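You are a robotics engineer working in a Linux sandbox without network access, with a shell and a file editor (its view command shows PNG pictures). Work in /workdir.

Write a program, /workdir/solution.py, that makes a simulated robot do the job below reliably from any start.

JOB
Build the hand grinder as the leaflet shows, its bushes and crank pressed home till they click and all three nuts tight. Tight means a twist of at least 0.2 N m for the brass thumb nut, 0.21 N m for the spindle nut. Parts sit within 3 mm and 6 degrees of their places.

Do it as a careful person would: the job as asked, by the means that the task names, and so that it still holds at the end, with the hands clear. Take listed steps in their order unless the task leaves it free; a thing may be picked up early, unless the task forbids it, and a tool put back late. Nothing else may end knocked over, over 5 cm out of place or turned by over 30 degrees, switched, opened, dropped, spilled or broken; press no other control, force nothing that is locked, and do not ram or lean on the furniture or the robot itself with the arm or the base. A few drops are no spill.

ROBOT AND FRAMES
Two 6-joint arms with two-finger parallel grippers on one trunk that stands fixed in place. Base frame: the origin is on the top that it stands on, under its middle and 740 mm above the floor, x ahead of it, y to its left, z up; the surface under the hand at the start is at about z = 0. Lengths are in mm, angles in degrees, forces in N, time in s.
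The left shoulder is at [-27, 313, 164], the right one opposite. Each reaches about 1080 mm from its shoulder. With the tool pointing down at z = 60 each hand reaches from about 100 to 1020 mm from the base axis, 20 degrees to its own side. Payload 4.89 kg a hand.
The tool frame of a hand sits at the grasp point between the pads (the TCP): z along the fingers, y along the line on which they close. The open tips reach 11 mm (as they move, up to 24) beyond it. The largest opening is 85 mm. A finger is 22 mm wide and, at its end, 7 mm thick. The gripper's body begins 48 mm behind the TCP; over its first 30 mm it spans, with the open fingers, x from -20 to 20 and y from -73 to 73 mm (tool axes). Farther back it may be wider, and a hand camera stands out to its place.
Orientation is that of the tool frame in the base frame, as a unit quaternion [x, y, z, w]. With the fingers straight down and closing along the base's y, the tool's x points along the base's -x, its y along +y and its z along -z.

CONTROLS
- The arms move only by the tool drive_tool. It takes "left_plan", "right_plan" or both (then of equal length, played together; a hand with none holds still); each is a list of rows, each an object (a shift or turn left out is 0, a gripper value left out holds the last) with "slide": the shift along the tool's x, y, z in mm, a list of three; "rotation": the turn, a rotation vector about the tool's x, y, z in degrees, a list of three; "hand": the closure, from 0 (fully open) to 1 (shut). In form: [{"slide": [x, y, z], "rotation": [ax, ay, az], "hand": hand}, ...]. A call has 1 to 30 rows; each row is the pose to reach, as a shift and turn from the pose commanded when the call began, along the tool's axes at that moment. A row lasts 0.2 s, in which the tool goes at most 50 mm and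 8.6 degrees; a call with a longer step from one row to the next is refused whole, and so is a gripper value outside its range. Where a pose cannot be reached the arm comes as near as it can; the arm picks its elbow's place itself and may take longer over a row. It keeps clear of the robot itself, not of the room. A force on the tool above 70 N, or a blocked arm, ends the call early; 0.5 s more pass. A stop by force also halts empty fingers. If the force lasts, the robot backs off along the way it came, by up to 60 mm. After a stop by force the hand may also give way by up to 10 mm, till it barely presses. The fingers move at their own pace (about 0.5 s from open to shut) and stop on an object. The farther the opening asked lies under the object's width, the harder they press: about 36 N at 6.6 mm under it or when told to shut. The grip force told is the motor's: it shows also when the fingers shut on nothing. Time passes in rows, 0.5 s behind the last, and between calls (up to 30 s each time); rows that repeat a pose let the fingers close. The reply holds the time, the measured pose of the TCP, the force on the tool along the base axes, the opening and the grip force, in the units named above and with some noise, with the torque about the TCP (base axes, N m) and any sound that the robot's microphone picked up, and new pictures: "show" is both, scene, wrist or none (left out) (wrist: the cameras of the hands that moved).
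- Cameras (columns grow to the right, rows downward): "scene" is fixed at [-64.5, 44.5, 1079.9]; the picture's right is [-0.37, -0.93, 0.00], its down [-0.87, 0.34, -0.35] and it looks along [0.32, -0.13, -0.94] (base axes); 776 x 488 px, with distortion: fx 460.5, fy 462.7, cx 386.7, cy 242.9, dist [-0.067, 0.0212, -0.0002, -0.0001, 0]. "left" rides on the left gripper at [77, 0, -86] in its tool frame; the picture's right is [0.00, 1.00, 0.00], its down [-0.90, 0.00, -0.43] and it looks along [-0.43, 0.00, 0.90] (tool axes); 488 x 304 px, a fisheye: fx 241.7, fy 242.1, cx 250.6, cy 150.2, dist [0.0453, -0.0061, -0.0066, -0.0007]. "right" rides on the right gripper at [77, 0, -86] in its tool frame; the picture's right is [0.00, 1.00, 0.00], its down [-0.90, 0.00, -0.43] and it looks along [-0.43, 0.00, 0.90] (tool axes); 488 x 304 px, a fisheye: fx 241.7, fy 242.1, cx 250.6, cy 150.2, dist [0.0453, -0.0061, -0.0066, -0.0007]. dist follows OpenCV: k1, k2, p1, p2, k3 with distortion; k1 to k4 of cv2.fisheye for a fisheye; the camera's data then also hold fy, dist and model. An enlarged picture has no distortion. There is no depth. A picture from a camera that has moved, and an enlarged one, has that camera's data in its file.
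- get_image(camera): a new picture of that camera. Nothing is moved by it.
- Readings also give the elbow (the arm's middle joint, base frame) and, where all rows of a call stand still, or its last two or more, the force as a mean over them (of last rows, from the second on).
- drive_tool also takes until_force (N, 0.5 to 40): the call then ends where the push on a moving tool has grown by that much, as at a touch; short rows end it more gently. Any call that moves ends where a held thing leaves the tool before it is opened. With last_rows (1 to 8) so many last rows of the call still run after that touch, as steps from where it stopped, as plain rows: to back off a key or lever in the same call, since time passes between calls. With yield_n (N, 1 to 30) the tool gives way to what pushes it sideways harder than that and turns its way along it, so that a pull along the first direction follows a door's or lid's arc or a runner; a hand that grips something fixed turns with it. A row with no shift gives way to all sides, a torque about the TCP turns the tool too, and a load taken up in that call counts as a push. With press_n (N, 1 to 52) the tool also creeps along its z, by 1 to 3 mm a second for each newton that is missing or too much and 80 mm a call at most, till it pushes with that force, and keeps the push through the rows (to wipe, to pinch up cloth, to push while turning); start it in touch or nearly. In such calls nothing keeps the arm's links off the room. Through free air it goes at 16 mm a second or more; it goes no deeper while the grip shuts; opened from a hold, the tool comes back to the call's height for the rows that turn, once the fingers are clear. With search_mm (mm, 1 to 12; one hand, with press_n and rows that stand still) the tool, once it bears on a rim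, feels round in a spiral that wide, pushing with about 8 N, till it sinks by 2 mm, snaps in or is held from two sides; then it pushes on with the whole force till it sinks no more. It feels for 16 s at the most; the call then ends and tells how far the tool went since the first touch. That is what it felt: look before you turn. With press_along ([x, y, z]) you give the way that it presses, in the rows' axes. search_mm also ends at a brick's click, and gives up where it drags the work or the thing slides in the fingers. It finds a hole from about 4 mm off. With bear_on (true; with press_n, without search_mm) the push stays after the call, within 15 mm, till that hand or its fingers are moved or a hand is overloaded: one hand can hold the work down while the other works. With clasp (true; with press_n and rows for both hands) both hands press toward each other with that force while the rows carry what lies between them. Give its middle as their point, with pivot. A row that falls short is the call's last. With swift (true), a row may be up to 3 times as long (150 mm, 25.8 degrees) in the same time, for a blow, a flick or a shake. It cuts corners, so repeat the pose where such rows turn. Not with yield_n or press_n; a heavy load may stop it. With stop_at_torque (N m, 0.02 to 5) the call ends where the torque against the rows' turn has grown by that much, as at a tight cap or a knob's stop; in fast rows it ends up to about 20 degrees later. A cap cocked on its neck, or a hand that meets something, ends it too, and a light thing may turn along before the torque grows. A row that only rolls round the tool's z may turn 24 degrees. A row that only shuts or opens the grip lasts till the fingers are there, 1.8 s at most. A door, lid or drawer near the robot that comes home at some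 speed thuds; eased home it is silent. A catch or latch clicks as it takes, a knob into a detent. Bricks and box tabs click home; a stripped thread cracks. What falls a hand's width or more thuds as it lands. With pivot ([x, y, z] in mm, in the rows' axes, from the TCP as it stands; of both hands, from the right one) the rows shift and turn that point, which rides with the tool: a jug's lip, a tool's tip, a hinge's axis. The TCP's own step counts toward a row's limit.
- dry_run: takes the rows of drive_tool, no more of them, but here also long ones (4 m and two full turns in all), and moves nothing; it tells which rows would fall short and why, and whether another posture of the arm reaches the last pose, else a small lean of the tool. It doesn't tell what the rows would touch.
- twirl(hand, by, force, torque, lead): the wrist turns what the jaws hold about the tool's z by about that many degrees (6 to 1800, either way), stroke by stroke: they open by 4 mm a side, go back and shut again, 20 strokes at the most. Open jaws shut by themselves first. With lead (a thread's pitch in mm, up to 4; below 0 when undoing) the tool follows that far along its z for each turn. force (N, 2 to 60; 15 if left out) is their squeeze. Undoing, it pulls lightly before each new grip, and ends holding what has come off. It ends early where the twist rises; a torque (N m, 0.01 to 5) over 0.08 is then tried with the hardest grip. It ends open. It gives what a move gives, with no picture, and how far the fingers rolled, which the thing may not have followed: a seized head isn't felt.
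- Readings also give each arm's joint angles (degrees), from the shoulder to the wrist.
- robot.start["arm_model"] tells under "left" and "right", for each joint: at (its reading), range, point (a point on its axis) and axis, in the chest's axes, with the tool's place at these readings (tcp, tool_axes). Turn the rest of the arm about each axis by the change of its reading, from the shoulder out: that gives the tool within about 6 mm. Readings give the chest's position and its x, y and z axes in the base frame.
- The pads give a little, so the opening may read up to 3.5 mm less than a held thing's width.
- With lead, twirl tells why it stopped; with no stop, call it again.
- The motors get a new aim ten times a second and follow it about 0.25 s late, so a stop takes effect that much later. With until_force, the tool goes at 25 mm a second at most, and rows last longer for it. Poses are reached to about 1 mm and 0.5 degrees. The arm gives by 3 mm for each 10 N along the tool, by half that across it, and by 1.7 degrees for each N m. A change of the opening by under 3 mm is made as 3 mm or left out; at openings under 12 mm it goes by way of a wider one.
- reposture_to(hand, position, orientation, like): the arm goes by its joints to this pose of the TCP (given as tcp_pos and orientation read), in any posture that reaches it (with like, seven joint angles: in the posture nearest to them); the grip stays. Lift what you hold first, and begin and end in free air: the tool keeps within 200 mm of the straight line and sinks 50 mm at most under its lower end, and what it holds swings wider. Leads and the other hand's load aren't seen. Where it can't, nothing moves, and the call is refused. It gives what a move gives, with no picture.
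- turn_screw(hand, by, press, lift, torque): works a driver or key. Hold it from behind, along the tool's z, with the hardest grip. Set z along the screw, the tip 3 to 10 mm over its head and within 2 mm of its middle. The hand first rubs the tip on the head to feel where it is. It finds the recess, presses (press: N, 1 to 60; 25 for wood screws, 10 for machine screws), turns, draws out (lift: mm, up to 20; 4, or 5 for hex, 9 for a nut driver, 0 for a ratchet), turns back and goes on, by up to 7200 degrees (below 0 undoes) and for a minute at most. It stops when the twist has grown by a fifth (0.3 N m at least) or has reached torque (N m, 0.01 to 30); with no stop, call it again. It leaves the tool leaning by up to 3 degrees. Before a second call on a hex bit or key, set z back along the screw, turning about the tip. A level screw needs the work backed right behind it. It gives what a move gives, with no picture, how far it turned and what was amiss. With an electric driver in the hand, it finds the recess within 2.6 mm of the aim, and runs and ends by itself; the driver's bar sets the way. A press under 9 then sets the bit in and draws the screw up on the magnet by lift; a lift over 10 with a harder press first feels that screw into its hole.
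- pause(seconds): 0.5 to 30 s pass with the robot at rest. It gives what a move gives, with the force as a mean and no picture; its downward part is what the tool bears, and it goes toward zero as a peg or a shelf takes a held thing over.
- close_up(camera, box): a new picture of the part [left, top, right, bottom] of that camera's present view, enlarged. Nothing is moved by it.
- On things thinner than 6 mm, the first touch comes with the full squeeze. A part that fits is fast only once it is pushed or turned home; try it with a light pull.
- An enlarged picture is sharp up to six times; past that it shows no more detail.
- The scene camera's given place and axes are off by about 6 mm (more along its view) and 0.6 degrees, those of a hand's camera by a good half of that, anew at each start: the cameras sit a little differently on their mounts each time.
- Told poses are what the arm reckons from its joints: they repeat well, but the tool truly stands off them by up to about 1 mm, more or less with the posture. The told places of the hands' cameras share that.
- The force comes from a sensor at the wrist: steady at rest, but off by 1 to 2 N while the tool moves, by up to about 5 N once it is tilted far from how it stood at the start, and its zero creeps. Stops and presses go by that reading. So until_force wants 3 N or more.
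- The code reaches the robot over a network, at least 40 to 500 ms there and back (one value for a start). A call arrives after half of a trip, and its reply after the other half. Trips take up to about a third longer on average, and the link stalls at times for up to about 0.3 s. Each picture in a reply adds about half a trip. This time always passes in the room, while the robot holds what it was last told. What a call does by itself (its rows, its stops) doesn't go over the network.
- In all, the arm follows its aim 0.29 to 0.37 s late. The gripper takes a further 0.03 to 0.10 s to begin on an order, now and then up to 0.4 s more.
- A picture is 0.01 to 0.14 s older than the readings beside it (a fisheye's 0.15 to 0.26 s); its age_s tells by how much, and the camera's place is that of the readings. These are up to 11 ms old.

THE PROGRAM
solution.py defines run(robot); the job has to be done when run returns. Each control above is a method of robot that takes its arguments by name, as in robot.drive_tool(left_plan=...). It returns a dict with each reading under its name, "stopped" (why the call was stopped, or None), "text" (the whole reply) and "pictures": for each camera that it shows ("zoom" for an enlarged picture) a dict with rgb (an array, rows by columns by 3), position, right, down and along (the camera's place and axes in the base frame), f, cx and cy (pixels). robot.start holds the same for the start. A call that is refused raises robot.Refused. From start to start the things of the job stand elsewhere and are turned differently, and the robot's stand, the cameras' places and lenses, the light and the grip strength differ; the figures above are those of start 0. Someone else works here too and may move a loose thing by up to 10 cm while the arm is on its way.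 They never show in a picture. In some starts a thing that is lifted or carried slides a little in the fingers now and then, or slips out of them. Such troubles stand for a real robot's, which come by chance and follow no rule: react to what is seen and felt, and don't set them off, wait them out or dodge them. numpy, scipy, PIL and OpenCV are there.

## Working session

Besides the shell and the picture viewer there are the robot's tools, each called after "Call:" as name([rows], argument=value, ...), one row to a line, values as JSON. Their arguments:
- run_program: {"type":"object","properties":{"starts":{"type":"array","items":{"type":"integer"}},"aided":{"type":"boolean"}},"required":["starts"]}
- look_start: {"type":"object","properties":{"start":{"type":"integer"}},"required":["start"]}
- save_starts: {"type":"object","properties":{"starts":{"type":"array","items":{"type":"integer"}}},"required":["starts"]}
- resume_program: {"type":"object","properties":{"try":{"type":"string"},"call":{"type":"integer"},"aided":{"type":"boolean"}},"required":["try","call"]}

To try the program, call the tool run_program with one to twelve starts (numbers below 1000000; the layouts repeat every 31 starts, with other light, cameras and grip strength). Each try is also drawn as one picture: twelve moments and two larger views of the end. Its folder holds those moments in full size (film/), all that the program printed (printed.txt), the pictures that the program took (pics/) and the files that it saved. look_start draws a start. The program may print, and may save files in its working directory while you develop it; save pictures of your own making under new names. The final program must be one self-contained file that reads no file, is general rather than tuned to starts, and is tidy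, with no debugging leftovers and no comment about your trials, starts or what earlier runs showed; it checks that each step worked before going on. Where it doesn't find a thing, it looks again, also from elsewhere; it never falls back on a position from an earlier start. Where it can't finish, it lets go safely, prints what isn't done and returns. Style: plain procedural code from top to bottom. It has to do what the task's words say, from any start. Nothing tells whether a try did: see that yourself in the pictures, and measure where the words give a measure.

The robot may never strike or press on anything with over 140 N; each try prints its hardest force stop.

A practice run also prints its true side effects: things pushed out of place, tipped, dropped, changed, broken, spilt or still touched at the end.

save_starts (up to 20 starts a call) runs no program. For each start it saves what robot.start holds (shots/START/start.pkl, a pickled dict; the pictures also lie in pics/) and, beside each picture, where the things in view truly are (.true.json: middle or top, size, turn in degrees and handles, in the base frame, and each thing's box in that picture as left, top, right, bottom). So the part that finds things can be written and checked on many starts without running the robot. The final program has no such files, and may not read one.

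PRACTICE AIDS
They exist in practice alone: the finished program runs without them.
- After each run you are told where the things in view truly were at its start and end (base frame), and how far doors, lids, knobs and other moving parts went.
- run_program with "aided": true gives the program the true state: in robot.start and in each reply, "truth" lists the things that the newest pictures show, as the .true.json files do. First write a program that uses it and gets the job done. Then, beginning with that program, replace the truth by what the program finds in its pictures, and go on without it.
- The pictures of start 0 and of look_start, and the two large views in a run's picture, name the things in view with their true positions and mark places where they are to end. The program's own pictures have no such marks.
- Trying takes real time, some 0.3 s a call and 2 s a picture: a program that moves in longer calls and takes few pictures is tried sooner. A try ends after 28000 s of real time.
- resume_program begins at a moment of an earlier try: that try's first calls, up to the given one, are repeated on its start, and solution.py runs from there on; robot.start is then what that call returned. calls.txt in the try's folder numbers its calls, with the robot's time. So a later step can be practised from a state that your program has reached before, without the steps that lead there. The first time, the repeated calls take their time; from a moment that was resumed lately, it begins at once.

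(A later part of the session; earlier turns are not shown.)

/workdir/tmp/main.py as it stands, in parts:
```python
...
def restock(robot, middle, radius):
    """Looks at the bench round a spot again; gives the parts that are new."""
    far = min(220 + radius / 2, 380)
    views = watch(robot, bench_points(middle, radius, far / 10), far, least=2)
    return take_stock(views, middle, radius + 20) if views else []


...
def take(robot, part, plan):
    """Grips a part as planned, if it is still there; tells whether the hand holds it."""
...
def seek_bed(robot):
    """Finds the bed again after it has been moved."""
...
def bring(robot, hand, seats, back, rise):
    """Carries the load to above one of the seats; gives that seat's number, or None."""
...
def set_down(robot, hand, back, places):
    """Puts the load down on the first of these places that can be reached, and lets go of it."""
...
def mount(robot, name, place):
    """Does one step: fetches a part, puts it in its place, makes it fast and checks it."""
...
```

```bash
cd /workdir; cat > dev/lg.py <<'E'
"""One line per step, and the unusual lines of a log."""
import sys,re
for r in sys.argv[1:]:
    print('==',r); cur=''
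    for l in open(f'/workdir/runs/{r}/log.txt'):
        l=l.rstrip(); m=re.match(r'\[(\d+) (\d+)s\]\s*(.*)',l)
        if not m: print(l[:160]); continue
        n,t,b=m.groups(); f=re.search(r'!(\d+) travels',b); ex=f'!{f[1]} ' if f else ''
        if b.startswith('mount('):
            if cur: print(cur)
            cur=f"#{n} {t}s {b[6:b.index('[')]}: "
        elif b.startswith('measure'): cur+=re.search(r'-> 0?(\S+)',b)[1]+' '
        elif b.startswith('confirm'):
            x=re.search(r'-> (\w+) ([a-z ]+)\((\S+) t(\S+) y\S+\)s(\S+)',b); cur+=f"C{x[1][0]}{x[5][1:]}"+(f"/t{x[4]}" if float(x[4])>1 else '')+' '
            if x[1]=='False': cur+=f"<{x[2]} {x[3]} #{n}> "
        elif b.startswith(('plan_move','plan_relay')):
            x=re.search(r'-> plan\[(\w)\w+ (c\d+) w(\S+) b\d+ pitch(\d+)',b); cur+=(f"{x[1].upper()}{x[2]}"+(f"p{x[4]}" if x[4]!='0' else '') if x else 'NOPLAN')+('(relay) ' if 'relay' in b[:12] else ' ')
        elif b.startswith('take('): cur+='' if '-> True' in b else f'TAKEFAIL#{n} '
        elif b.startswith('refit_load'):
            x=re.search(r'-> (\w+) moved \[(.*?)\] turned \[(.*?)\]',b); mv=max(abs(float(v)) for v in x[2].split()); tn=max(abs(float(v)) for v in x[3].split())
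            cur+=f"{'rf' if x[1]=='True' else 'REFITFAIL'}{mv:.0f}/{tn:.0f} "
        elif b.startswith('sink'): cur+='s'+re.search(r'-> (\S+)',b)[1][:-1]+' '
        elif b.startswith('height_over'): cur+='h'+re.search(r'-> (\S+)',b)[1]+' '
        elif b.startswith('drive_tool'):
            if 'heard' in b: cur+=re.search(r"heard: ([^']*)",b)[1]+' '
            elif 'press_n' in b: cur+='w '
            elif 'until_force' not in b: cur+=f"STOP#{n}({b[b.rindex('['):][:90]}) "
        elif b.startswith('twirl'): cur+='T'+('!' if 'torque asked' in b else '')+(' CRACK' if 'crack' in b else '')+' '
        elif b.startswith(('DROP','REFUSED','recover ->','seek_bed(','set_down(','restock(','bring(','survey ->')) or 'RAISED' in b or b.startswith(('insert -> None','press_home -> None','tighten -> None')):
            cur+=f"[#{n} {b[:110] if not b.startswith('survey') else 'survey'}] "
        elif b.startswith('calibrate') and 'False' in b: cur+='CALFAIL '
        elif b.startswith('DRY'): cur+='dry '
        cur+=ex
    print(cur)
E
python dev/lg.py 032_start12; grep -n "thumb nut \[92" -A75 runs/032_start12/log.txt | grep -v "measure\|inspect" | cut -c1-330 | tail -38
```

```text
== 032_start12
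!1 !6 [#83 survey] 
#83 113s bush : .69 CT.90 Lc71 .83 rf0/1 .84 s1.6 .84 .87 h1.64 snap 
#118 179s bush : .83 CT.86 Rc75 .83 rf0/1 .86 s2.1 .86 .90 h1.19 snap 
#153 230s bush : .84 CT.92 Lc107p25 .89 rf1/0 .84 s2.5 .79 .90 h1.65 snap 
#189 281s pinion : .75 CT.86 Lc27 .76 rf1/0 .80 s-0.5 .84 .82 h-1.18 
#215 314s double gear : .70 CT.85 Lc35 .77 rf1/1 .80 s9.7 w .81 .88 h0.20 
#243 358s pillar : .28 .22 .79 CT.61 Rc39 .92 rf1/0 .82 s0.0 .81 .85 h1.26 
#272 406s pillar : .87 CT.73 Rc38 .93 rf0/0 .82 s0.0 .87 .88 h0.36 
#297 443s drive gear : .91 CT.71 Lc29 .88 rf0/0 .83 s-0.2 .86 .94 h0.10 
#327 486s bridge : .94 CT.85 Lc54 .90 rf0/0 .88 s0.5 .84 .88 h-0.34 
#352 520s thumb nut : .68 CT.91 Lc47 .17 TAKEFAIL#363 .00 .14 .12 CF.00/t95.7 <thumb nut 164.6,33.6,13.6 #370> [#370 restock([141, 82, 7] 130)] .88 CT.96 Rc52 .90 !1 rf0/1 .79 s7.3 .80 .87 h6.56 .78 .88 h6.64 T T T! .84 .86 h-1.27 
#432 791s thumb nut : .78 CT.95 Lc47 .90 rf4/2 .83 s17.4 rf0/1 .83 s18.0 rf0/1 .83 s18.9 rf0/1 .83 s18.6 [#481 insert -> None  cpu4] [#481 set_down(left 32 [48])] [#481 bring(left [48] 32 30) -> None] [#481 set_down(left 32 [(92.7,115.1,-0.1 t0.0 y0)])] [#481 bring(left [(92.7,115.1,-0.1 t0.0 y0)] 32 30) -> None] [#481 mount RAISED Trouble the thumb nut can't be put down] [#481 set_down(left 40 [48])] [#481 bring(left [48] 40 30) -> None] s99.1 
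205-[393 580s]   confirm(2views thumb nut(484.4,46.7,0.0 t0.0 y8)s0.96) -> True thumb nut(484.0,47.3,-0.1 t0.0 y-0)s0.96 true[484.0, 47.0, 7.0] tilt0 yaw-20.0 z[0.0, 14.0]  
207-[393 580s]  plan_move(thumb nut(484.0,47.3,-0.1 t0.0 y-0)s0.96 [24] 29 [[left (141.4,81.9,28.3 t180.0 y128)]]) -> plan[right c52 w26.6 b32 pitch0 tool(484.0,47.3,27.9 t180.0 y-151)]  cpu3 
209-[404 603s]  take(thumb nut(484.0,47.3,-0.1 t0.0 y-0)s0.96 plan[right c52 w26.6 b32 pitch0 tool(484.0,47.3,27.9 t180.0 y-151)]) -> True gap 26.5  
210-[405 605s]  insert(right [92 0 81] 32) 
211-[408 610s]   refit_load(right) -> True moved [ 0.3 -0.1 -0.3] turned [ 0.   0.7 -0. ] gap 26.5  
213-[412 614s]    drive_tool right {'until_force': 4} p=[279.3, 121.8, 116.7] F=[-0.7, -0.1, 1.0] T=[0.02, -0.02, -0.01] gap=26.5 ["stopped in row 4 (right hand): the force on the tool changed by as much as was asked; the commanded pose now lies on the row's line, as far along as the tool got"] 
214-[412 614s]   sink(right (279.8,121.8,109.4 t179.3 y-120) 4) -> 7.30   
215-[412 614s]  insert -> (92.0,0.0,81.0 t0.0 y-60)   
218-[416 617s]  height_over(right thumb nut(279.5,121.6,88.7 t0.2 y31)s0.96 (92.0,0.0,81.0 t0.0 y-60)) -> 6.56 true[279.0, 121.0, 95.0] tilt0 yaw12.0 z[88.0, 102.0]  
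219-[416 617s]  tighten(thumb nut(279.6,121.8,88.0 t0.1 y31)s0.96 (92.0,0.0,81.0 t0.0 y-60)) 
222-[424 625s]   height_over(right thumb nut(279.6,121.8,88.0 t0.1 y31)s0.96 (92.0,0.0,81.0 t0.0 y-60)) -> 6.64 true[279.0, 121.0, 95.0] tilt0 yaw12.0 z[88.0, 102.0]  
223-[426 691s]   twirl right {'hand': 'right', 'by': 1800, 'force': 15, 'torque': 0.3, 'lead': 1.25} p=[279.0, 121.5, 117.7] F=[-0.6, -0.7, 0.3] T=[0.08, -0.09, 0.0] gap=40.5 ['fingers rolled: 1060.0', 'strokes: 7'] 
224-[427 752s]   twirl right {'hand': 'right', 'by': 1800, 'force': 15, 'torque': 0.3, 'lead': 1.25} p=[279.0, 121.7, 115.8] F=[-0.6, -0.4, 0.1] T=[0.04, -0.1, -0.01] gap=39.2 ['fingers rolled: 900.0', 'strokes: 6'] 
225-[428 788s]   twirl right {'hand': 'right', 'by': 1800, 'force': 15, 'torque': 0.3, 'lead': 1.25} p=[278.9, 121.5, 114.6] F=[-0.6, -1.3, -0.1] T=[0.16, -0.1, -0.02] gap=39.7 ['fingers rolled: 253.0', 'strokes: 4', 'stopped: the twist at the wrist rose to the torque asked for'] 
228-[432 791s]   height_over(right thumb nut(279.7,121.6,88.1 t0.1 y31)s0.96 (92.0,0.0,81.0 t0.0 y-60)) -> -1.27 true[279.0, 121.0, 88.0] tilt0 yaw-17.0 z[81.0, 95.0]  
229-[432 791s]  tighten -> right   
230-[432 791s] mount -> None  cpu17 
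231-[432 791s] mount(thumb nut [-92 0 81]) 
234-[442 810s]   confirm(2views thumb nut(92.9,115.1,-0.0 t0.0 y-17)s0.96) -> True thumb nut(92.7,115.1,-0.1 t0.0 y0)s0.95 true[93.0, 115.0, 7.0] tilt0 yaw156.0 z[0.0, 14.0]  
236-[442 810s]  plan_move(thumb nut(92.7,115.1,-0.1 t0.0 y0)s0.95 [24] 29 []) -> plan[left c47 w26.6 b32 pitch0 tool(92.7,115.1,27.9 t180.0 y124)]  cpu5 
238-[451 828s]  take(thumb nut(92.7,115.1,-0.1 t0.0 y0)s0.95 plan[left c47 w26.6 b32 pitch0 tool(92.7,115.1,27.9 t180.0 y124)]) -> True gap 27.3  
239-[452 830s]  insert(left [-92 0 81] 32) 
240-[456 838s]   refit_load(left) -> True moved [ 2.7 -0.1 -3.7] turned [-0.1  2.   0. ] gap 27.3  
242-[459 840s]    drive_tool left {'until_force': 4} p=[282.7, -63.1, 123.4] F=[0.8, 0.2, -0.7] T=[-0.04, 0.12, 0.02] gap=27.3 ["stopped in row 4 (left hand): the force on the tool changed by as much as was asked; the commanded pose now lies on the row's line, as far along as the tool got"] 
243-[459 840s]   sink(left (284.0,-63.8,106.0 t177.9 y126) 4) -> 17.43   
244-[463 845s]   refit_load(left) -> True moved [ 0.   0.  -0.1] turned [ 0.   0.8 -0. ] gap 27.3  
246-[466 847s]    drive_tool left {'until_force': 4} p=[283.3, -63.5, 124.0] F=[0.0, 0.8, 0.1] T=[-0.02, 0.17, 0.02] gap=27.3 ["stopped in row 3 (left hand): the force on the tool changed by as much as was asked; the commanded pose now lies on the row's line, as far along as the tool got"] 
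247-[466 847s]   sink(left (282.9,-64.4,105.9 t177.1 y95) 4) -> 18.09   
248-[470 850s]   refit_load(left) -> True moved [ 0.2  0.  -0. ] turned [-0.  1.  0.] gap 27.3  
250-[473 853s]    drive_tool left {'until_force': 4} p=[282.9, -63.9, 124.8] F=[0.0, 0.1, 0.7] T=[-0.06, -0.02, 0.03] gap=26.7 ["stopped in row 3 (left hand): the force on the tool changed by as much as was asked; the commanded pose now lies on the row's line, as far along as the tool got"] 
251-[473 853s]   sink(left (282.8,-64.2,105.9 t176.2 y95) 4) -> 18.91   
252-[477 856s]   refit_load(left) -> True moved [ 0.2  0.  -0.1] turned [-0.   1.1  0. ] gap 26.7  
254-[480 858s]    drive_tool left {'until_force': 4} p=[283.1, -64.0, 124.4] F=[0.5, 0.2, 0.7] T=[-0.06, 0.08, 0.02] gap=26.7 ["stopped in row 3 (left hand): the force on the tool changed by as much as was asked; the commanded pose now lies on the row's line, as far along as the tool got"] 
255-[480 858s]   sink(left (282.6,-63.9,105.8 t175.1 y95) 4) -> 18.60   
256-[481 860s]  insert -> None  cpu4 
257-[481 860s]  set_down(left 32 [48]) 
258-[481 860s]   bring(left [48] 32 30) -> None   
259-[481 860s]  set_down -> False   
```

```bash
cd /workdir; wc -l src/*.py dev/*.py; cat solution.py; ls runs | tail -5
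```

```text
   195 src/10_shapes.py
   100 src/20_arm.py
   148 src/30_fit.py
   321 src/40_move.py
    82 src/50_measure.py
   270 src/52_find.py
    90 src/54_room.py
   232 src/56_watch.py
   153 src/60_grasp.py
   285 src/70_steps.py
    28 src/90_run.py
    34 dev/aid.py
    56 dev/ba.py
    20 dev/ba2.py
    37 dev/cls.py
    38 dev/cstat.py
    45 dev/dims.py
    48 dev/dims_bed.py
   102 dev/drv.py
    41 dev/ex.py
   107 dev/exp1.py
    37 dev/fd.py
    34 dev/lg.py
    31 dev/lib.py
    14 dev/m7.py
    11 dev/mont.py
    29 dev/pic.py
     5 dev/sj.py
    31 dev/surv.py
    20 dev/wall.py
  2644 total
import sys; sys.path.insert(0,'/workdir/dev')
import drv
def run(robot):
    drv.run(robot)
030_start2
030_start7
031_start12
031_start7
032_start12
```

```bash
cd /workdir; cat src/70_steps.py src/90_run.py
```

```text
# ------------------------------------------------------------------ the steps of the leaflet
# A seat tells how deep a part goes in, how much of that is left to press or screw, how far the part
# is turned to and fro to ease it in, and the turns that it may have on the bed.

SEATS = {
    "bush": (14, 13, 0, ANY), "pinion": (17, 0, 6, ANY), "double gear": (17, 0, 8, ANY), "drive gear": (17, 0, 8, ANY),
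    "pillar": (83, 0, 6, ANY), "bridge": (61, 0, 0.3, (0, 180)), "thumb nut": (17, 7.5, 0, ANY),
    "flange": (49, 0, 6, ANY), "stone": (41, 0, 6, ANY), "tool rest": (47, 0, 1, (0, 180)),
    "crank": (15, 13, 0, (180,)), "spindle nut": (17, 7.5, 0, ANY),
}
STEPS = [
    ("bush", (46, 0, 15)), ("bush", (0, 0, 15)), ("bush", (-46, 0, 15)), ("pinion", (46, 0, 20)),
    ("double gear", (0, 0, 20)), ("pillar", (92, 0, 14)), ("pillar", (-92, 0, 14)), ("drive gear", (-46, 0, 20)),
    ("bridge", (0, 0, 70)), ("thumb nut", (92, 0, 81)), ("thumb nut", (-92, 0, 81)), ("flange", (46, 0, 82)),
    ("stone", (46, 0, 90)), ("flange", (46, 0, 106)), ("tool rest", (46, -44, 14)), ("crank", (-46, 0, 97)),
    ("spindle nut", (46, 0, 114)),
]
TO_DO = []


def take(robot, part, plan):
    """Grips a part as planned, if it is still there; tells whether the hand holds it."""
    hand, width = plan["hand"], plan["width"]
    arm, part["pose"] = ARMS[hand], plan["pose"]
    make_way(robot, hand, [part["pose"][:3, 3], plan["seats"][0][:3, 3]])
    if not is_calibrated(hand):
        calibrate(robot, hand, part)
    set_gap(robot, hand, width + 12)
    if not travel(robot, hand, backed(part["pose"] @ plan["grip"], plan["back"])):
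        return False
    middle, radius = bulk(part)
    give = (1.5, 1.5, 0.1, 0.01, 0.01, 0.01 if part["name"] in ROUND else 1.5)
    if measure([look(robot, hand, middle, radius + 10)], part, 3, give) < 0.35:
        return False
    goal = part["pose"] @ plan["grip"]
    go_straight(robot, hand, backed(goal, plan["back"] - 12))
    if not go_straight(robot, hand, goal, 5, until_force=8) or apart(arm["tool"], goal)[0] < 1.5:
        set_gap(robot, hand, 0, 4)
        if -5 < arm["gap"] - width < 2.5:
            arm["load"] = part, inverse(arm["tool"]) @ part["pose"]
            return True
    let_go(robot, hand, width + 12, plan["back"])
    return False


def let_go(robot, hand, gap, back):
    arm = ARMS[hand]
    arm["load"] = None
    set_gap(robot, hand, gap)
    go_straight(robot, hand, backed(arm["aim"], back), 15)


def refit_load(robot, hand):
    """Sees how the part sits in the fingers, in which it may have slid; tells whether that is clear."""
    arm = ARMS[hand]
    part, axes = arm["load"][0], arm["tool"][:3, :3]
    middle, radius = bulk(part)
    view, shape, others, fits = look(robot, hand, middle, radius + 15), part["shape"], neighbours(part), []
    for reach, turn in ((0, 0), (24, 0), (24, -10), (24, 10), (24, -22), (24, 22)):
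        pose = arm["tool"] @ frame((0, 0, 15), (0, turn, 0)) @ frame((0, 0, -15)) @ arm["load"][1]
        part["pose"] = slide_to_edges(view, shape, pose, axes.T[[0, 2]], reach, others) if reach else pose
        read_teeth([view], part, others)
        pose = fit([view], shape, part["pose"], np.array([1.5, 0.4, 1.5, 0.3, 3 if reach else 1, 1]), axes, others)
        fits.append((support(view, shape, pose, others) - 0.04 * bool(reach) - 0.03 * bool(turn), pose))
        if len(fits) > 1 and max(agreed for agreed, _ in fits) > 0.5:
            break
    agreed, part["pose"] = max(fits, key=lambda fitted: fitted[0])
    arm["load"] = part, inverse(arm["tool"]) @ part["pose"]
    return agreed > 0.3


def locate_bed(robot, hand, spot):
    """Measures the bed anew from where the hand is, and looks for it where it has gone; gives the view."""
    bed = named("bed")[0]
    view, before = look(robot, hand, spot, 110), bed["pose"]
    for reach in (0, 14):
        bed["pose"] = before
        if measure([view], bed, reach, (2, 2, 0.3, 0.01, 0.01, 1.5)) > 0.45:
            return view
    bed["pose"] = before
    return None


def seek_bed(robot):
    """Finds the bed again after it has been moved."""
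    bed = named("bed")[0]
    views = watch(robot, bench_points(bed["pose"][:3, 3], 200, 40), 380, least=3)
    found = find_bed(views)
    if not found:
        raise Trouble("the bed isn't found")
    bed["pose"] = found["pose"]
    measure(views, bed, 6, (4, 4, 0.1, 0.01, 0.01, 4))


def bring(robot, hand, seats, back, rise):
    """Carries the load to above one of the seats; gives that seat's number, or None."""
    arm = ARMS[hand]
    tools = [seat @ inverse(arm["load"][1]) for seat in seats]
    for _, k in islice(ranked(hand, tools, arm["gap"] + 8, standing(), back, rise), 5):
        if travel(robot, hand, raised(tools[k], rise)):
            return k
    return None


def sink(robot, hand, goal, force):
    """Lowers the load toward the goal till it bears on something; gives how much of the way is left."""
    arm = ARMS[hand]
    go_straight(robot, hand, raised(goal, min(arm["aim"][2, 3] - goal[2, 3], 12)), 4.5, until_force=force) \
        or go_straight(robot, hand, raised(goal, -2.5), 3, until_force=force)
    return arm["tool"][2, 3] - goal[2, 3]


def set_down(robot, hand, back, places):
    """Puts the load down on the first of these places that can be reached, and lets go of it."""
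    arm = ARMS[hand]
    k = bring(robot, hand, places, back, 30)
    if k is None:
        return False
    refit_load(robot, hand)
    goal = places[k] @ inverse(arm["load"][1])
    go_straight(robot, hand, raised(goal, 12), 15)
    sink(robot, hand, goal, 4)
    let_go(robot, hand, arm["gap"] + 12, back)
    return True


def insert(robot, hand, place, back):
    """Lowers the load into its place on the bed and eases it in; gives the seat, or None if it isn't in."""
    arm, bed = ARMS[hand], named("bed")[0]
    part = arm["load"][0]
    depth, rest, wiggle, turns = SEATS[part["name"]]
    depth = min(depth, 131 - place[2])
    seats = [frame(place, (0, 0, turn)) for turn in turns]
    for attempt in range(4):
        k = bring(robot, hand, [bed["pose"] @ seat for seat in seats], back, depth + 12)
        if k is None or not refit_load(robot, hand):
            return None
        if not locate_bed(robot, hand, apply(bed["pose"], place)):
            seek_bed(robot)
            continue
        goal = bed["pose"] @ seats[k] @ inverse(arm["load"][1])
        if arm_room(hand, goal) < 0 or hand_points(goal, arm["gap"])[:, 2].min() < 1:
            continue
        go_straight(robot, hand, raised(goal, max(depth + 4, arm["aim"][2, 3] - goal[2, 3] - 8)), 15)
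        left = sink(robot, hand, goal, 4 if "nut" in part["name"] else 8)
        for push in (4, 6, 8, 10):
            if left < rest + 1.2 or left > depth - 1:
                break
            axis = apply(bed["pose"], place)
            poses = [frame(axis, (0, 0, wiggle * share * push / 4)) @ frame(-axis) @ arm["aim"]
                     for share in (0.35, 0.7, 0.35, 0, -0.35, -0.7, -0.35, 0, 0, 0)]
            drive(robot, hand, rows_to(hand, poses), press_n=push, press_along=(-arm["aim"][2, :3]).tolist())
            left = arm["tool"][2, 3] - goal[2, 3]
        if left < min(rest + 2, depth - 1):
            return seats[k]
        go_straight(robot, hand, raised(goal, depth + 12), 8)
    return None


def height_over(robot, hand, part, seat):
    """How far above its seat a part stands, as the hand's camera sees it; None if it isn't there."""
    bed = named("bed")[0]
    view = locate_bed(robot, hand, apply(bed["pose"] @ seat, top_of(part["name"]) / 2 * UP))
    if view is None:
        return None
    place, others = bed["pose"] @ seat, neighbours(part)
    part["pose"] = slide_to_edges(view, part["shape"], raised(place, 6), np.array([UP, 0 * UP]), 9, others)
    if measure([view], part, 0, (0.3, 0.3, 2, 0.5, 0.5, 0.01 if part["name"] in ROUND else 3)) < 0.35:
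        return None
    return part["pose"][2, 3] - place[2, 3]


def stand_over(robot, tools, gap, things, back):
    """Brings a hand, opened so far, to behind the best of these poses; gives the hand and the pose."""
    spots = [tools[0][:3, 3]]
    options = [(cost + effort(hand, tools[k]) / 2, hand, tools[k]) for hand in SIDE if is_calibrated(hand)
               for cost, k in islice(ranked(hand, tools, gap, things, back, back, parking(OTHER[hand], spots)[0]), 8)]
    for _, hand, tool in sorted(options, key=lambda option: option[0])[:8]:
        make_way(robot, hand, spots)
        set_gap(robot, hand, gap)
        if travel(robot, hand, backed(tool, back)):
            return hand, tool
    raise Trouble("no hand gets to its place")


def press_home(robot, part, seat):
    """Presses a part into its seat with the shut fingers; tells whether it clicked home."""
    spot = apply(named("bed")[0]["pose"] @ seat, (0, 0, solids(part["shape"])[part["name"] == "bush"]["high"]))
    for force in (35, 45):
        tools = [pointing_down(spot + (tip_reach(0) + 1) * UP, yaw) for yaw in ANY]
        hand, tool = stand_over(robot, tools, 0, standing(part), max(part["pose"][2, 3] - seat[2, 3], 0) + 8)
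        reply = drive(robot, hand, [{}] * 12, press_n=force)
        high = ARMS[hand]["tool"][2, 3] - tool[2, 3] + 1
        go_straight(robot, hand, raised(tool, 40))
        if abs(high) < 1.5 and "heard" in reply["text"] or abs(high) < 0.8:
            return hand
    return None


def tighten(robot, part, seat):
    """Screws a nut down till it is tight."""
    width, bed = HOLDS[part["name"]][0]["width"], named("bed")[0]
    for _ in range(3):
        place = raised(bed["pose"] @ seat, max(part["pose"][2, 3] - seat[2, 3], 0))
        tools = [place @ frame(turn=(0, 0, yaw)) @ grip_pose(8, width, 0) for yaw in ANY]
        hand, tool = stand_over(robot, tools, width + 8, standing(part), 24)
        arm = ARMS[hand]
        if height_over(robot, hand, part, seat) is None:
            return None
        go_straight(robot, hand, frame(part["pose"][:3, 3] - place[:3, 3]) @ tool, 5, until_force=8)
        tight = False
        for _ in range(5):
            reply = take_readings(robot.twirl(hand=hand, by=1800, force=15, torque=0.3, lead=1.25))
            arm["aim"], tight = arm["tool"], "rose to the torque" in reply["text"]
            if tight or arm["tool"][2, 3] < (bed["pose"] @ seat @ grip_pose(8, width, 0))[2, 3] - 2:
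                break
        let_go(robot, hand, width + 8, 40)
        high = height_over(robot, hand, part, seat)
        if high is None:
            return None
        if tight and high < 1.8:
            return hand
    return None


def build_in(part, seat):
    """Makes a part one with the bed."""
    bed = named("bed")[0]
    for prism in part["shape"]:
        ends = np.sort(apply(seat, [(*prism["at"], prism["low"]), (*prism["at"], prism["high"])])[:, 2])
        bed["shape"].append({**prism, "at": apply(seat, (*prism["at"], 0))[:2], "low": ends[0], "high": ends[1],
                             "phase": prism["phase"] + heading(seat[:2, 0])})
    bed.pop("ball", None)
    forget(part)


def recover(robot, hand):
    """Looks for the part that has slipped out of a hand."""
    arm = ARMS[hand]
    part, arm["load"] = arm["load"][0], None
    forget(part)
    go_straight(robot, hand, raised(arm["aim"], max(140 - lowest(arm["aim"], 0), 40)))
    set_gap(robot, hand, 85)
    for radius in (130, 320, 900):
        if any(found["name"] == part["name"] for found in restock(robot, bulk(part)[0], radius)):
            return


def mount(robot, name, place):
    """Does one step: fetches a part, puts it in its place, makes it fast and checks it."""
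    depth, rest, _, turns = SEATS[name]
    spoilt = []
    for _ in range(12):
        part, bed = fetch(robot, name), named("bed")[0]
        seats = [bed["pose"] @ frame(place, (0, 0, turn)) for turn in turns]
        plan = plan_move(part, seats, min(depth, 131 - place[2]) + 12, spoilt) or plan_relay(part, spoilt)
        if plan is None:
            raise Trouble(f"no grip is found on the {name}")
        hand, back = plan["hand"], plan["back"]
        spoilt.append((hand, plan["pose"] @ plan["grip"]))
        try:
            if not take(robot, part, plan):
                continue
            go_straight(robot, hand, raised(ARMS[hand]["aim"], 24), 8)
            seat = insert(robot, hand, place, back) if plan["seats"] is seats else None
            if seat is None:
                places = free_places(part, resting(name, 0, 0)) if plan["seats"] is seats else plan["seats"]
                if not set_down(robot, hand, back, places) and not set_down(robot, hand, back, [plan["pose"]]):
                    raise Trouble(f"the {name} can't be put down")
                continue
        except Slipped:
            spoilt.pop()
            recover(robot, hand)
            continue
        let_go(robot, hand, plan["width"] + 7, back + 10)
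        high = height_over(robot, hand, part, seat)
        if high is None or high > rest + 2:
            continue
        if rest and not (tighten if "nut" in name else press_home)(robot, part, seat):
            continue
        build_in(part, seat)
        return
    raise Trouble(f"the {name} doesn't go into its place")


def clear_hands(robot):
    """Puts down what a hand still holds and parks both arms."""
    for hand, arm in ARMS.items():
        try:
            if arm["load"]:
                part = arm["load"][0]
                if not set_down(robot, hand, 40, free_places(part, resting(part["name"], 0, 0))):
                    sink(robot, hand, raised(arm["aim"], -lowest(arm["aim"], arm["gap"], arm["load"])), 4)
                    let_go(robot, hand, arm["gap"] + 12, 40)
        except Slipped:
            arm["load"] = None
    for hand in SIDE:
        make_way(robot, hand, [bed["pose"][:3, 3] for bed in named("bed")] or [np.array([300.0, 0, 0])])


def run(robot):
    wake(robot)
    TO_DO[:] = STEPS
    try:
        survey(robot)
        while TO_DO:
            mount(robot, *TO_DO[0])
            TO_DO.pop(0)
    except (Trouble, robot.Refused) as trouble:
        print(f"Stopped: {trouble}. Not done: {', '.join(name for name, _ in TO_DO)}.")
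    clear_hands(robot)
```

```bash
cd /workdir; cat src/10_shapes.py src/60_grasp.py
```

```text
"""Builds the hand grinder of the leaflet with two arms and their hand cameras.

Lengths are in mm, angles in degrees, poses are 4 x 4 matrices in the base frame.
"""
from functools import lru_cache
from itertools import islice, product

import cv2
import numpy as np
from scipy.ndimage import maximum_filter1d
from scipy.optimize import least_squares
from scipy.signal import find_peaks
from scipy.spatial.distance import cdist
from scipy.spatial.transform import Rotation

# ------------------------------------------------------------------ poses


def frame(position=(0, 0, 0), turn=(0, 0, 0)):
    """The pose with this position and rotation vector."""
    pose = np.eye(4)
    pose[:3, :3] = Rotation.from_rotvec(np.array(turn, float), degrees=True).as_matrix()
    pose[:3, 3] = position
    return pose


def apply(pose, points):
    return np.asarray(points) @ pose[:3, :3].T + pose[:3, 3]


def inverse(pose):
    back = np.eye(4)
    back[:3, :3] = pose[:3, :3].T
    back[:3, 3] = -pose[:3, 3] @ pose[:3, :3]
    return back


def turn_of(pose):
    return Rotation.from_matrix(pose[:3, :3]).as_rotvec(degrees=True)


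def size(vector):
    return float(np.linalg.norm(vector))


def wrap(angle, period=360.0):
    return (angle + period / 2) % period - period / 2


def heading(vector):
    return float(np.degrees(np.arctan2(vector[1], vector[0])))


def raised(pose, height):
    return frame((0, 0, height)) @ pose


# ------------------------------------------------------------------ shapes
# A shape is a list of upright prisms; those of colour "bore" are holes.


def bar(half_x, half_y, low, high, colour, x=0.0, y=0.0, corner=0.0, teeth=0, phase=0.0):
    return {"at": np.array([x, y]), "half": np.array([half_x, half_y]), "corner": corner,
            "low": low, "high": high, "colour": colour, "teeth": teeth, "phase": phase}


def rod(radius, low, high, colour, x=0.0, y=0.0):
    return bar(radius, radius, low, high, colour, x, y, radius)


def wheel(teeth, low, high, colour, phase=0.0):
    """A gear wheel of module 2, whose pitch radius equals its number of teeth."""
    return bar(teeth, teeth, low, high, colour, 0.0, 0.0, teeth, teeth, phase)


SHAPES = {
    "bed": [bar(109.8, 50.8, 0, 14, "green", y=-9, corner=12), bar(35.3, 9.1, 13.9, 14, "pale", -40, -47),
            bar(11, 8.5, 14, 61.5, "green", 46, -44), bar(7.4, 5, 14, 60.7, "bore", 46, -44)]
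    + [rod(13.9, 14, 29, "green", x) for x in (-46, 0, 46)]
    + [rod(8.1, 14, 28.5, "bore", x) for x in (-46, 0, 46)]
    + [rod(4, 14, 95.5, "grey", x) for x in (-92, 92)],
    "bush": [rod(7.6, 0, 14.4, "orange"), rod(11.3, 14.4, 22, "orange"), rod(5.25, 0, 21.3, "bore")],
    "pinion": [rod(4.9, 0, 17, "grey"), wheel(14, 17, 29.5, "grey"), rod(9.9, 29.5, 49.6, "grey"),
               rod(7, 49.6, 62, "grey"), rod(3.9, 62, 110, "grey"), rod(3.2, 110, 111, "grey")],
    "double gear": [rod(4.9, 0, 17, "grey"), wheel(32, 17, 28, "grey"), wheel(14, 28, 42, "grey"),
                    rod(9.9, 42, 49.6, "grey"), rod(7, 49.6, 66.5, "grey"), rod(5.4, 66.5, 68, "grey")],
    "drive gear": [rod(4.9, 0, 17, "grey"), rod(9.9, 17, 31, "grey"), wheel(32, 31, 41, "yellow"),
                   rod(9.9, 41, 49.6, "grey"), rod(7, 49.6, 77, "grey"), rod(5, 77, 91, "grey"),
                   rod(3.8, 91, 92, "grey")],
    "pillar": [rod(8.95, 0, 56, "dark"), rod(4.4, 0, 55.2, "bore")],
    "bridge": [bar(107, 16, 0, 9.8, "green")] + [rod(7.5, 0, 9.8, "bore", x) for x in (-46, 0, 46)]
    + [rod(4.6, 0, 9.8, "bore", x) for x in (-92, 92)],
    "flange": [rod(16.95, 0.5, 7.1, "pale"), rod(16, 0, 8, "pale"), rod(4.4, 0, 7.4, "bore")],
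    "thumb nut": [rod(9, 0, 3.4, "yellow"), rod(13.2, 3.4, 14, "yellow"), rod(4.4, 0, 13.3, "bore")],
    "stone": [rod(28, 0.5, 15.6, "pink"), rod(19, 0, 16.1, "pale"), rod(4.4, 0, 15.3, "bore")],
    "tool rest": [bar(6.9, 4.4, 0, 75.2, "dark"), bar(19.8, 11.8, 75.2, 83.8, "dark")],
    "crank": [rod(11, 0, 20.8, "red"), bar(18, 6.8, 14.7, 20.5, "red", 27.7), rod(7, 20.5, 56, "wood", 40),
              rod(9, 32, 50, "wood", 40)],
    "spindle nut": [rod(10, 0, 3.4, "dark"), rod(15.2, 3.4, 15, "dark"), rod(4.4, 0, 14.3, "bore")],
}
TOOTH = np.array([(-2.3, 1.85), (-1.2, 1.58), (-0.1, 1.35), (0.8, 0.9)])  # radial place, half width
TOOTH_TIP, TOOTH_ROOT = 1.7, -2.9


def solids(shape):
    return [prism for prism in shape if prism["colour"] != "bore"]


def flat_distance(prism, xy):
    """Signed distance of points from a prism's cross-section."""
    q = np.abs(xy - prism["at"]) - prism["half"] + prism["corner"]
    outside = np.hypot(np.maximum(q[..., 0], 0), np.maximum(q[..., 1], 0))
    return outside + np.minimum(np.maximum(q[..., 0], q[..., 1]), 0) - prism["corner"]


def distance(shape, points):
    """Signed distance of points (in the shape's frame) from the shape."""
    nearest = np.full(len(points), np.inf)
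    for prism in solids(shape):
        across = flat_distance(prism, points[:, :2]) - (TOOTH_TIP if prism["teeth"] else 0)
        along = np.maximum(prism["low"] - points[:, 2], points[:, 2] - prism["high"])
        outside = np.hypot(np.maximum(across, 0), np.maximum(along, 0))
        nearest = np.minimum(nearest, outside + np.minimum(np.maximum(across, along), 0))
    return nearest


def outline(prism, step):
    """Points round a prism's cross-section, about a step apart, and their tangents."""
    points, tangents = [np.zeros((0, 2))], [np.zeros((0, 2))]
    core = prism["half"] - prism["corner"]
    if prism["corner"]:
        count = 4 * int(np.clip(prism["corner"] * 1.57 / step, 3, 20))
        angle = (np.arange(count) + 0.5) * 2 * np.pi / count
        out = np.c_[np.cos(angle), np.sin(angle)]
        points.append(np.sign(out) * core + prism["corner"] * out)
        tangents.append(np.c_[-out[:, 1], out[:, 0]])
    for k in (0, 1):
        if core[k] > 0:
            count = int(np.clip(2 * core[k] / step, 2, 40))
            for side in (-1, 1):
                line = np.full((count, 2), side * prism["half"][1 - k], float)
                line[:, k] = ((np.arange(count) + 0.5) / count * 2 - 1) * core[k]
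                points.append(line)
                tangents.append(np.tile(np.eye(2)[k], (count, 1)))
    return np.vstack(points) + prism["at"], np.vstack(tangents)


def tooth_outline(prism):
    """Points on the flanks, tips and roots of a wheel's teeth, and their tangents."""
    teeth = prism["teeth"]
    flank = teeth + TOOTH[:, 0] + 1j * TOOTH[:, 1]
    slope = np.gradient(flank) / np.abs(np.gradient(flank))
    gap = np.exp(1j * np.pi / teeth)
    points = np.r_[flank[:3], flank[:3].conj(), teeth + TOOTH_TIP, (teeth + TOOTH_ROOT) * gap]
    tangents = np.r_[slope[:3], slope[:3].conj(), 1j, 1j * gap]
    turns = np.exp(1j * (np.radians(prism["phase"]) + np.arange(teeth) * 2 * np.pi / teeth))[:, None]
    points, tangents = (turns * points).ravel(), (turns * tangents).ravel()
    return np.c_[points.real, points.imag] + prism["at"], np.c_[tangents.real, tangents.imag]


def at_height(xy, z):
    return np.c_[xy, np.full(len(xy), float(z))]


def skin(shape, step):
    """Points all over a shape's surface."""
    points = []
    for prism in solids(shape):
        ring = outline(prism, step)[0]
        for z in np.linspace(prism["low"], prism["high"], 2 + int((prism["high"] - prism["low"]) / step)):
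            points.append(at_height(ring, z))
        for share in np.arange(0.1, 0.9, step / prism["half"].min()):
            inner = prism["at"] + (ring[::2] - prism["at"]) * share
            points += [at_height(inner, prism["low"]), at_height(inner, prism["high"])]
    return np.vstack(points)


def hidden(shape, points, eye):
    """Which points (in the shape's frame) the shape hides from the eye."""
    rays = eye - points
    rays[np.abs(rays) < 1e-9] = 1e-9
    covered = np.zeros(len(points), bool)
    for prism in solids(shape):
        a = (np.r_[prism["at"] - prism["half"], prism["low"] + 0.1] - points) / rays
        b = (np.r_[prism["at"] + prism["half"], prism["high"] - 0.1] - points) / rays
        enter = np.maximum(np.minimum(a, b).max(1), 0)
        leave = np.minimum(np.maximum(a, b).min(1), 1)
        near = np.flatnonzero((leave > enter) & ~covered)
        if len(near):
            steps = enter[near, None] + (leave - enter)[near, None] * np.linspace(0, 1, 7)
            inside = flat_distance(prism, points[near, None, :2] + steps[..., None] * rays[near, None, :2])
            covered[near] = inside.min(1) < -0.2
    return covered




# ------------------------------------------------------------------ planning grips
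# A hold is a stretch of a part that the pads may close on, at a place along the part's x. Its floor is
# how low the fingers may come, and its turns are those that the hand may have about it.

ANY = tuple(range(0, 360, 15))


def hold(floor, low, high, width, cost=0.0, x=0.0, turns=(0,)):
    return {"floor": floor, "low": low, "high": high, "width": width, "cost": cost, "x": x, "turns": turns}


HOLDS = {
    "bush": [hold(14.8, 14.4, 22, 22.6)],
    "pinion": [hold(63, 62, 110, 8), hold(31, 29.5, 49.6, 20, 5)],
    "double gear": [hold(50, 49.6, 66.5, 14), hold(29, 28, 42, 30, 40)],
    "drive gear": [hold(51, 49.6, 77, 14)],
    "pillar": [hold(30, 0, 56, 18), hold(18, 0, 56, 18, 5)],
    "bridge": [hold(1.2, 0, 9.8, 32, turns=(0, 180))],
    "flange": [hold(1.2, 0.5, 7.5, 34)],
    "thumb nut": [hold(4, 3.4, 14, 26.6)],
    "stone": [hold(4, 0.5, 15.6, 56)],
    "tool rest": [hold(72, 75.2, 83.8, 40, turns=(90, 270)), hold(72, 75.2, 83.8, 24, 10, turns=(0, 180)),
                  hold(50, 0, 75, 9, 20, turns=(0, 180)), hold(50, 0, 75, 14, 20, turns=(90, 270))],
    "crank": [hold(6, 0, 20.8, 22, turns=(0, 180)), hold(34, 32, 50, 18, 20, 40, ANY)],
    "spindle nut": [hold(3.5, 3.4, 15, 30.6)],
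}
REVERSIBLE = ("pillar", "flange", "stone", "bridge")
PITCHES = (0, 12, 25, 38, 50, 62, 76, 90, 118, 130, 142, 180)


def top_of(name):
    return max(prism["high"] for prism in SHAPES[name])


def upside_down(name):
    return frame((0, 0, top_of(name)), (180, 0, 0))


def grip_pose(floor, width, pitch, beyond=11.0):
    """The tool's pose on an upright axis, with the finger tips down to the floor and so far beyond the axis."""
    side = np.sign(pitch) * (11 * np.cos(np.radians(pitch)) - beyond)
    return (pointing_down((side, 0, floor + 11 * abs(np.sin(np.radians(pitch)))), 0, pitch)
            @ frame((0, 0, -tip_reach(width))))


def backed(tool, far):
    return tool @ frame((0, 0, -far))


@lru_cache(maxsize=None)
def grips(name, pitch):
    """The ways to hold a part with the tool at this angle to its axis: cost, pose, width and way of approach."""
    found, alone = [], [new_thing(name, np.eye(4))]
    for grip, beyond in product(HOLDS[name], (11,) if pitch % 180 == 0 else (17, 14, 11, 7.5, 5)):
        width, pose = grip["width"], grip_pose(grip["floor"], grip["width"], pitch, beyond)
        if abs(pitch) > 90:
            floor = top_of(name) - grip["high"] + 1.2
            pose = upside_down(name) @ grip_pose(floor, width, np.sign(pitch) * 180 - pitch, beyond)
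        axis = np.arange(grip["low"], grip["high"], 0.5)[:, None] * UP
        on_pad = [apply(inverse(pose), axis + (error, 0, 0)) - (0, 0, tip_reach(width) - 18.5) for error in (-1.5, 1.5)]
        touch = min(np.all(np.abs(points) < (10.5, 1, 18), axis=1).sum() / 2 for points in on_pad)
        for turn in grip["turns"] if touch >= 3 else ():
            tool, back = frame((grip["x"], 0, 0), (0, 0, turn)) @ pose, 0
            room = room_at(hand_points(tool, width + 2), 0, alone)
            while 0.4 < room < 20:
                back += 8
                room = room_at(hand_points(backed(tool, back), width + 12), 0, alone)
            found += [(grip["cost"] + 80 / touch, tool, width, back)] * bool(room >= 20)
    return sorted(found, key=lambda grip: grip[0])


def stance_cost(hand, tool, gap, things, other=None):
    """How bad a pose is for the hand; infinite where it has no room."""
    points = hand_points(tool, gap)
    room = room_at(points, 0, things) if points[:, 2].min() > 0.5 else 0
    free = arm_room(hand, tool, other) if room > 0.3 else -1
    return np.inf if free < 0 else 150 / (room + 2) + 150 / (free + 8) + abs(posture(hand, tool)[5]) / 40


def ranked(hand, tools, gap, things, back, rise, other=None):
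    """Costs and numbers of the poses that the hand can come to along its z and from above, the best first."""
    for cost, k in sorted((stance_cost(hand, tool, gap, things, other), k) for k, tool in enumerate(tools)):
        ways = [backed(tools[k], back / 2), backed(tools[k], back), raised(tools[k], rise / 2), raised(tools[k], rise)]
        if cost < np.inf and all(stance_cost(hand, tool, gap, things, other) < np.inf for tool in ways):
            yield cost, k


def tilt_of(pose):
    return float(np.degrees(np.arccos(np.clip(pose[2, 2], -1, 1))))


def plan_move(part, seats, rise, spoilt):
    """The best hand and grip, of those not spoilt, to bring a part to one of the seats; None if there is none."""
    name, things, best = part["name"], standing(part), {"cost": np.inf}
    spots = [part["pose"][:3, 3], seats[0][:3, 3]]
    others = {hand: parking(OTHER[hand], spots)[0] for hand in SIDE}
    poses = [part["pose"]]
    if name in REVERSIBLE:
        poses = [pose for pose in (part["pose"], part["pose"] @ upside_down(name)) if pose[2, 2] > -0.2]
    options = []
    for pose, hand, pitch in product(poses, SIDE, sorted({*PITCHES, *np.negative(PITCHES[1:-1])})):
        leans = np.abs(abs(pitch) - np.array([tilt_of(pose), tilt_of(seats[0])]))
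        cost = (leans / 2 + leans ** 2 / 100).sum() + size(spots[0] - foot(hand)) / 60
        cost += 40 * (not is_calibrated(hand)) + 20 * sum(hand == used for used, _ in spoilt)
        if leans.max() < 91 and max(size(spot - foot(hand)) for spot in spots) < 1100:
            options.append((cost, pose, hand, pitch))
    for bound, pose, hand, pitch in sorted(options, key=lambda option: option[0]):
        for cost, grip, width, back in grips(name, pitch):
            if bound + cost + 12 > best["cost"]:
                break
            turns = heading(pose[2, :2]) + np.array(ANY) if name in ROUND else (0,)
            tools = [tool for tool in (pose @ frame(turn=(0, 0, turn)) @ grip for turn in turns)
                     if abs(tool[2, 1]) < 0.2 and tool[2, 2] < 0.1
                     and not any(hand == used and max(apart(tool, tried)) < 20 for used, tried in spoilt)]
            for taking, k in islice(ranked(hand, tools, width + 12, things, back, 50, others[hand]), 1):
                grip = inverse(pose) @ tools[k]
                ways = ranked(hand, [seat @ grip for seat in seats], width + 7, things, back, rise, others[hand])
                cost += bound + taking + next(ways, [np.inf])[0]
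                if cost < best["cost"]:
                    best = {"cost": cost, "hand": hand, "pose": pose, "grip": grip, "width": width, "back": back,
                            "seats": seats}
    return best if best["cost"] < np.inf else None


def free_places(part, rest):
    """Poses for a part that rests this way, on free spots of the bench near the bed and between the arms."""
    middle, things = named("bed")[0]["pose"][:3, 3], standing(part)
    radius = np.hypot(*apply(rest, part_skin(part["name"]))[:, :2].T).max()
    spots = [spot * (1, 1, 0) for spot in bench_points(middle, 420, 30)
             if spot[0] > 120 and min(size(spot - foot(hand)) for hand in SIDE) > 270]

    def cost(spot):
        room = room_at(spot[None] + np.array([[5], [60]]) * UP, radius + 15, things)
        return np.inf if room < 0 else size(spot - middle) / 2 + max(size(spot - foot(hand)) for hand in SIDE) / 3 - 4 * room

    chosen = []
    for value, spot in sorted(((cost(spot), spot) for spot in spots), key=lambda pair: pair[0]):
        if value < np.inf and len(chosen) < 4 and all(size(spot - other) > 100 for other in chosen):
            chosen.append(spot)
    return [frame(spot, (0, 0, yaw)) @ rest for spot in chosen for yaw in range(0, 360, 30)]


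def plan_relay(part, spoilt):
    """A plan that brings a part to a better place on the bench: upright, or else on its side."""
    name = part["name"]
    for tilt, spin in RESTS[name][:1 if part["pose"][2, 2] > -0.5 else 2]:
        places = free_places(part, resting(name, tilt, spin))
        plan = places and plan_move(part, places, 30, spoilt)
        if plan:
            return plan
    return None
```

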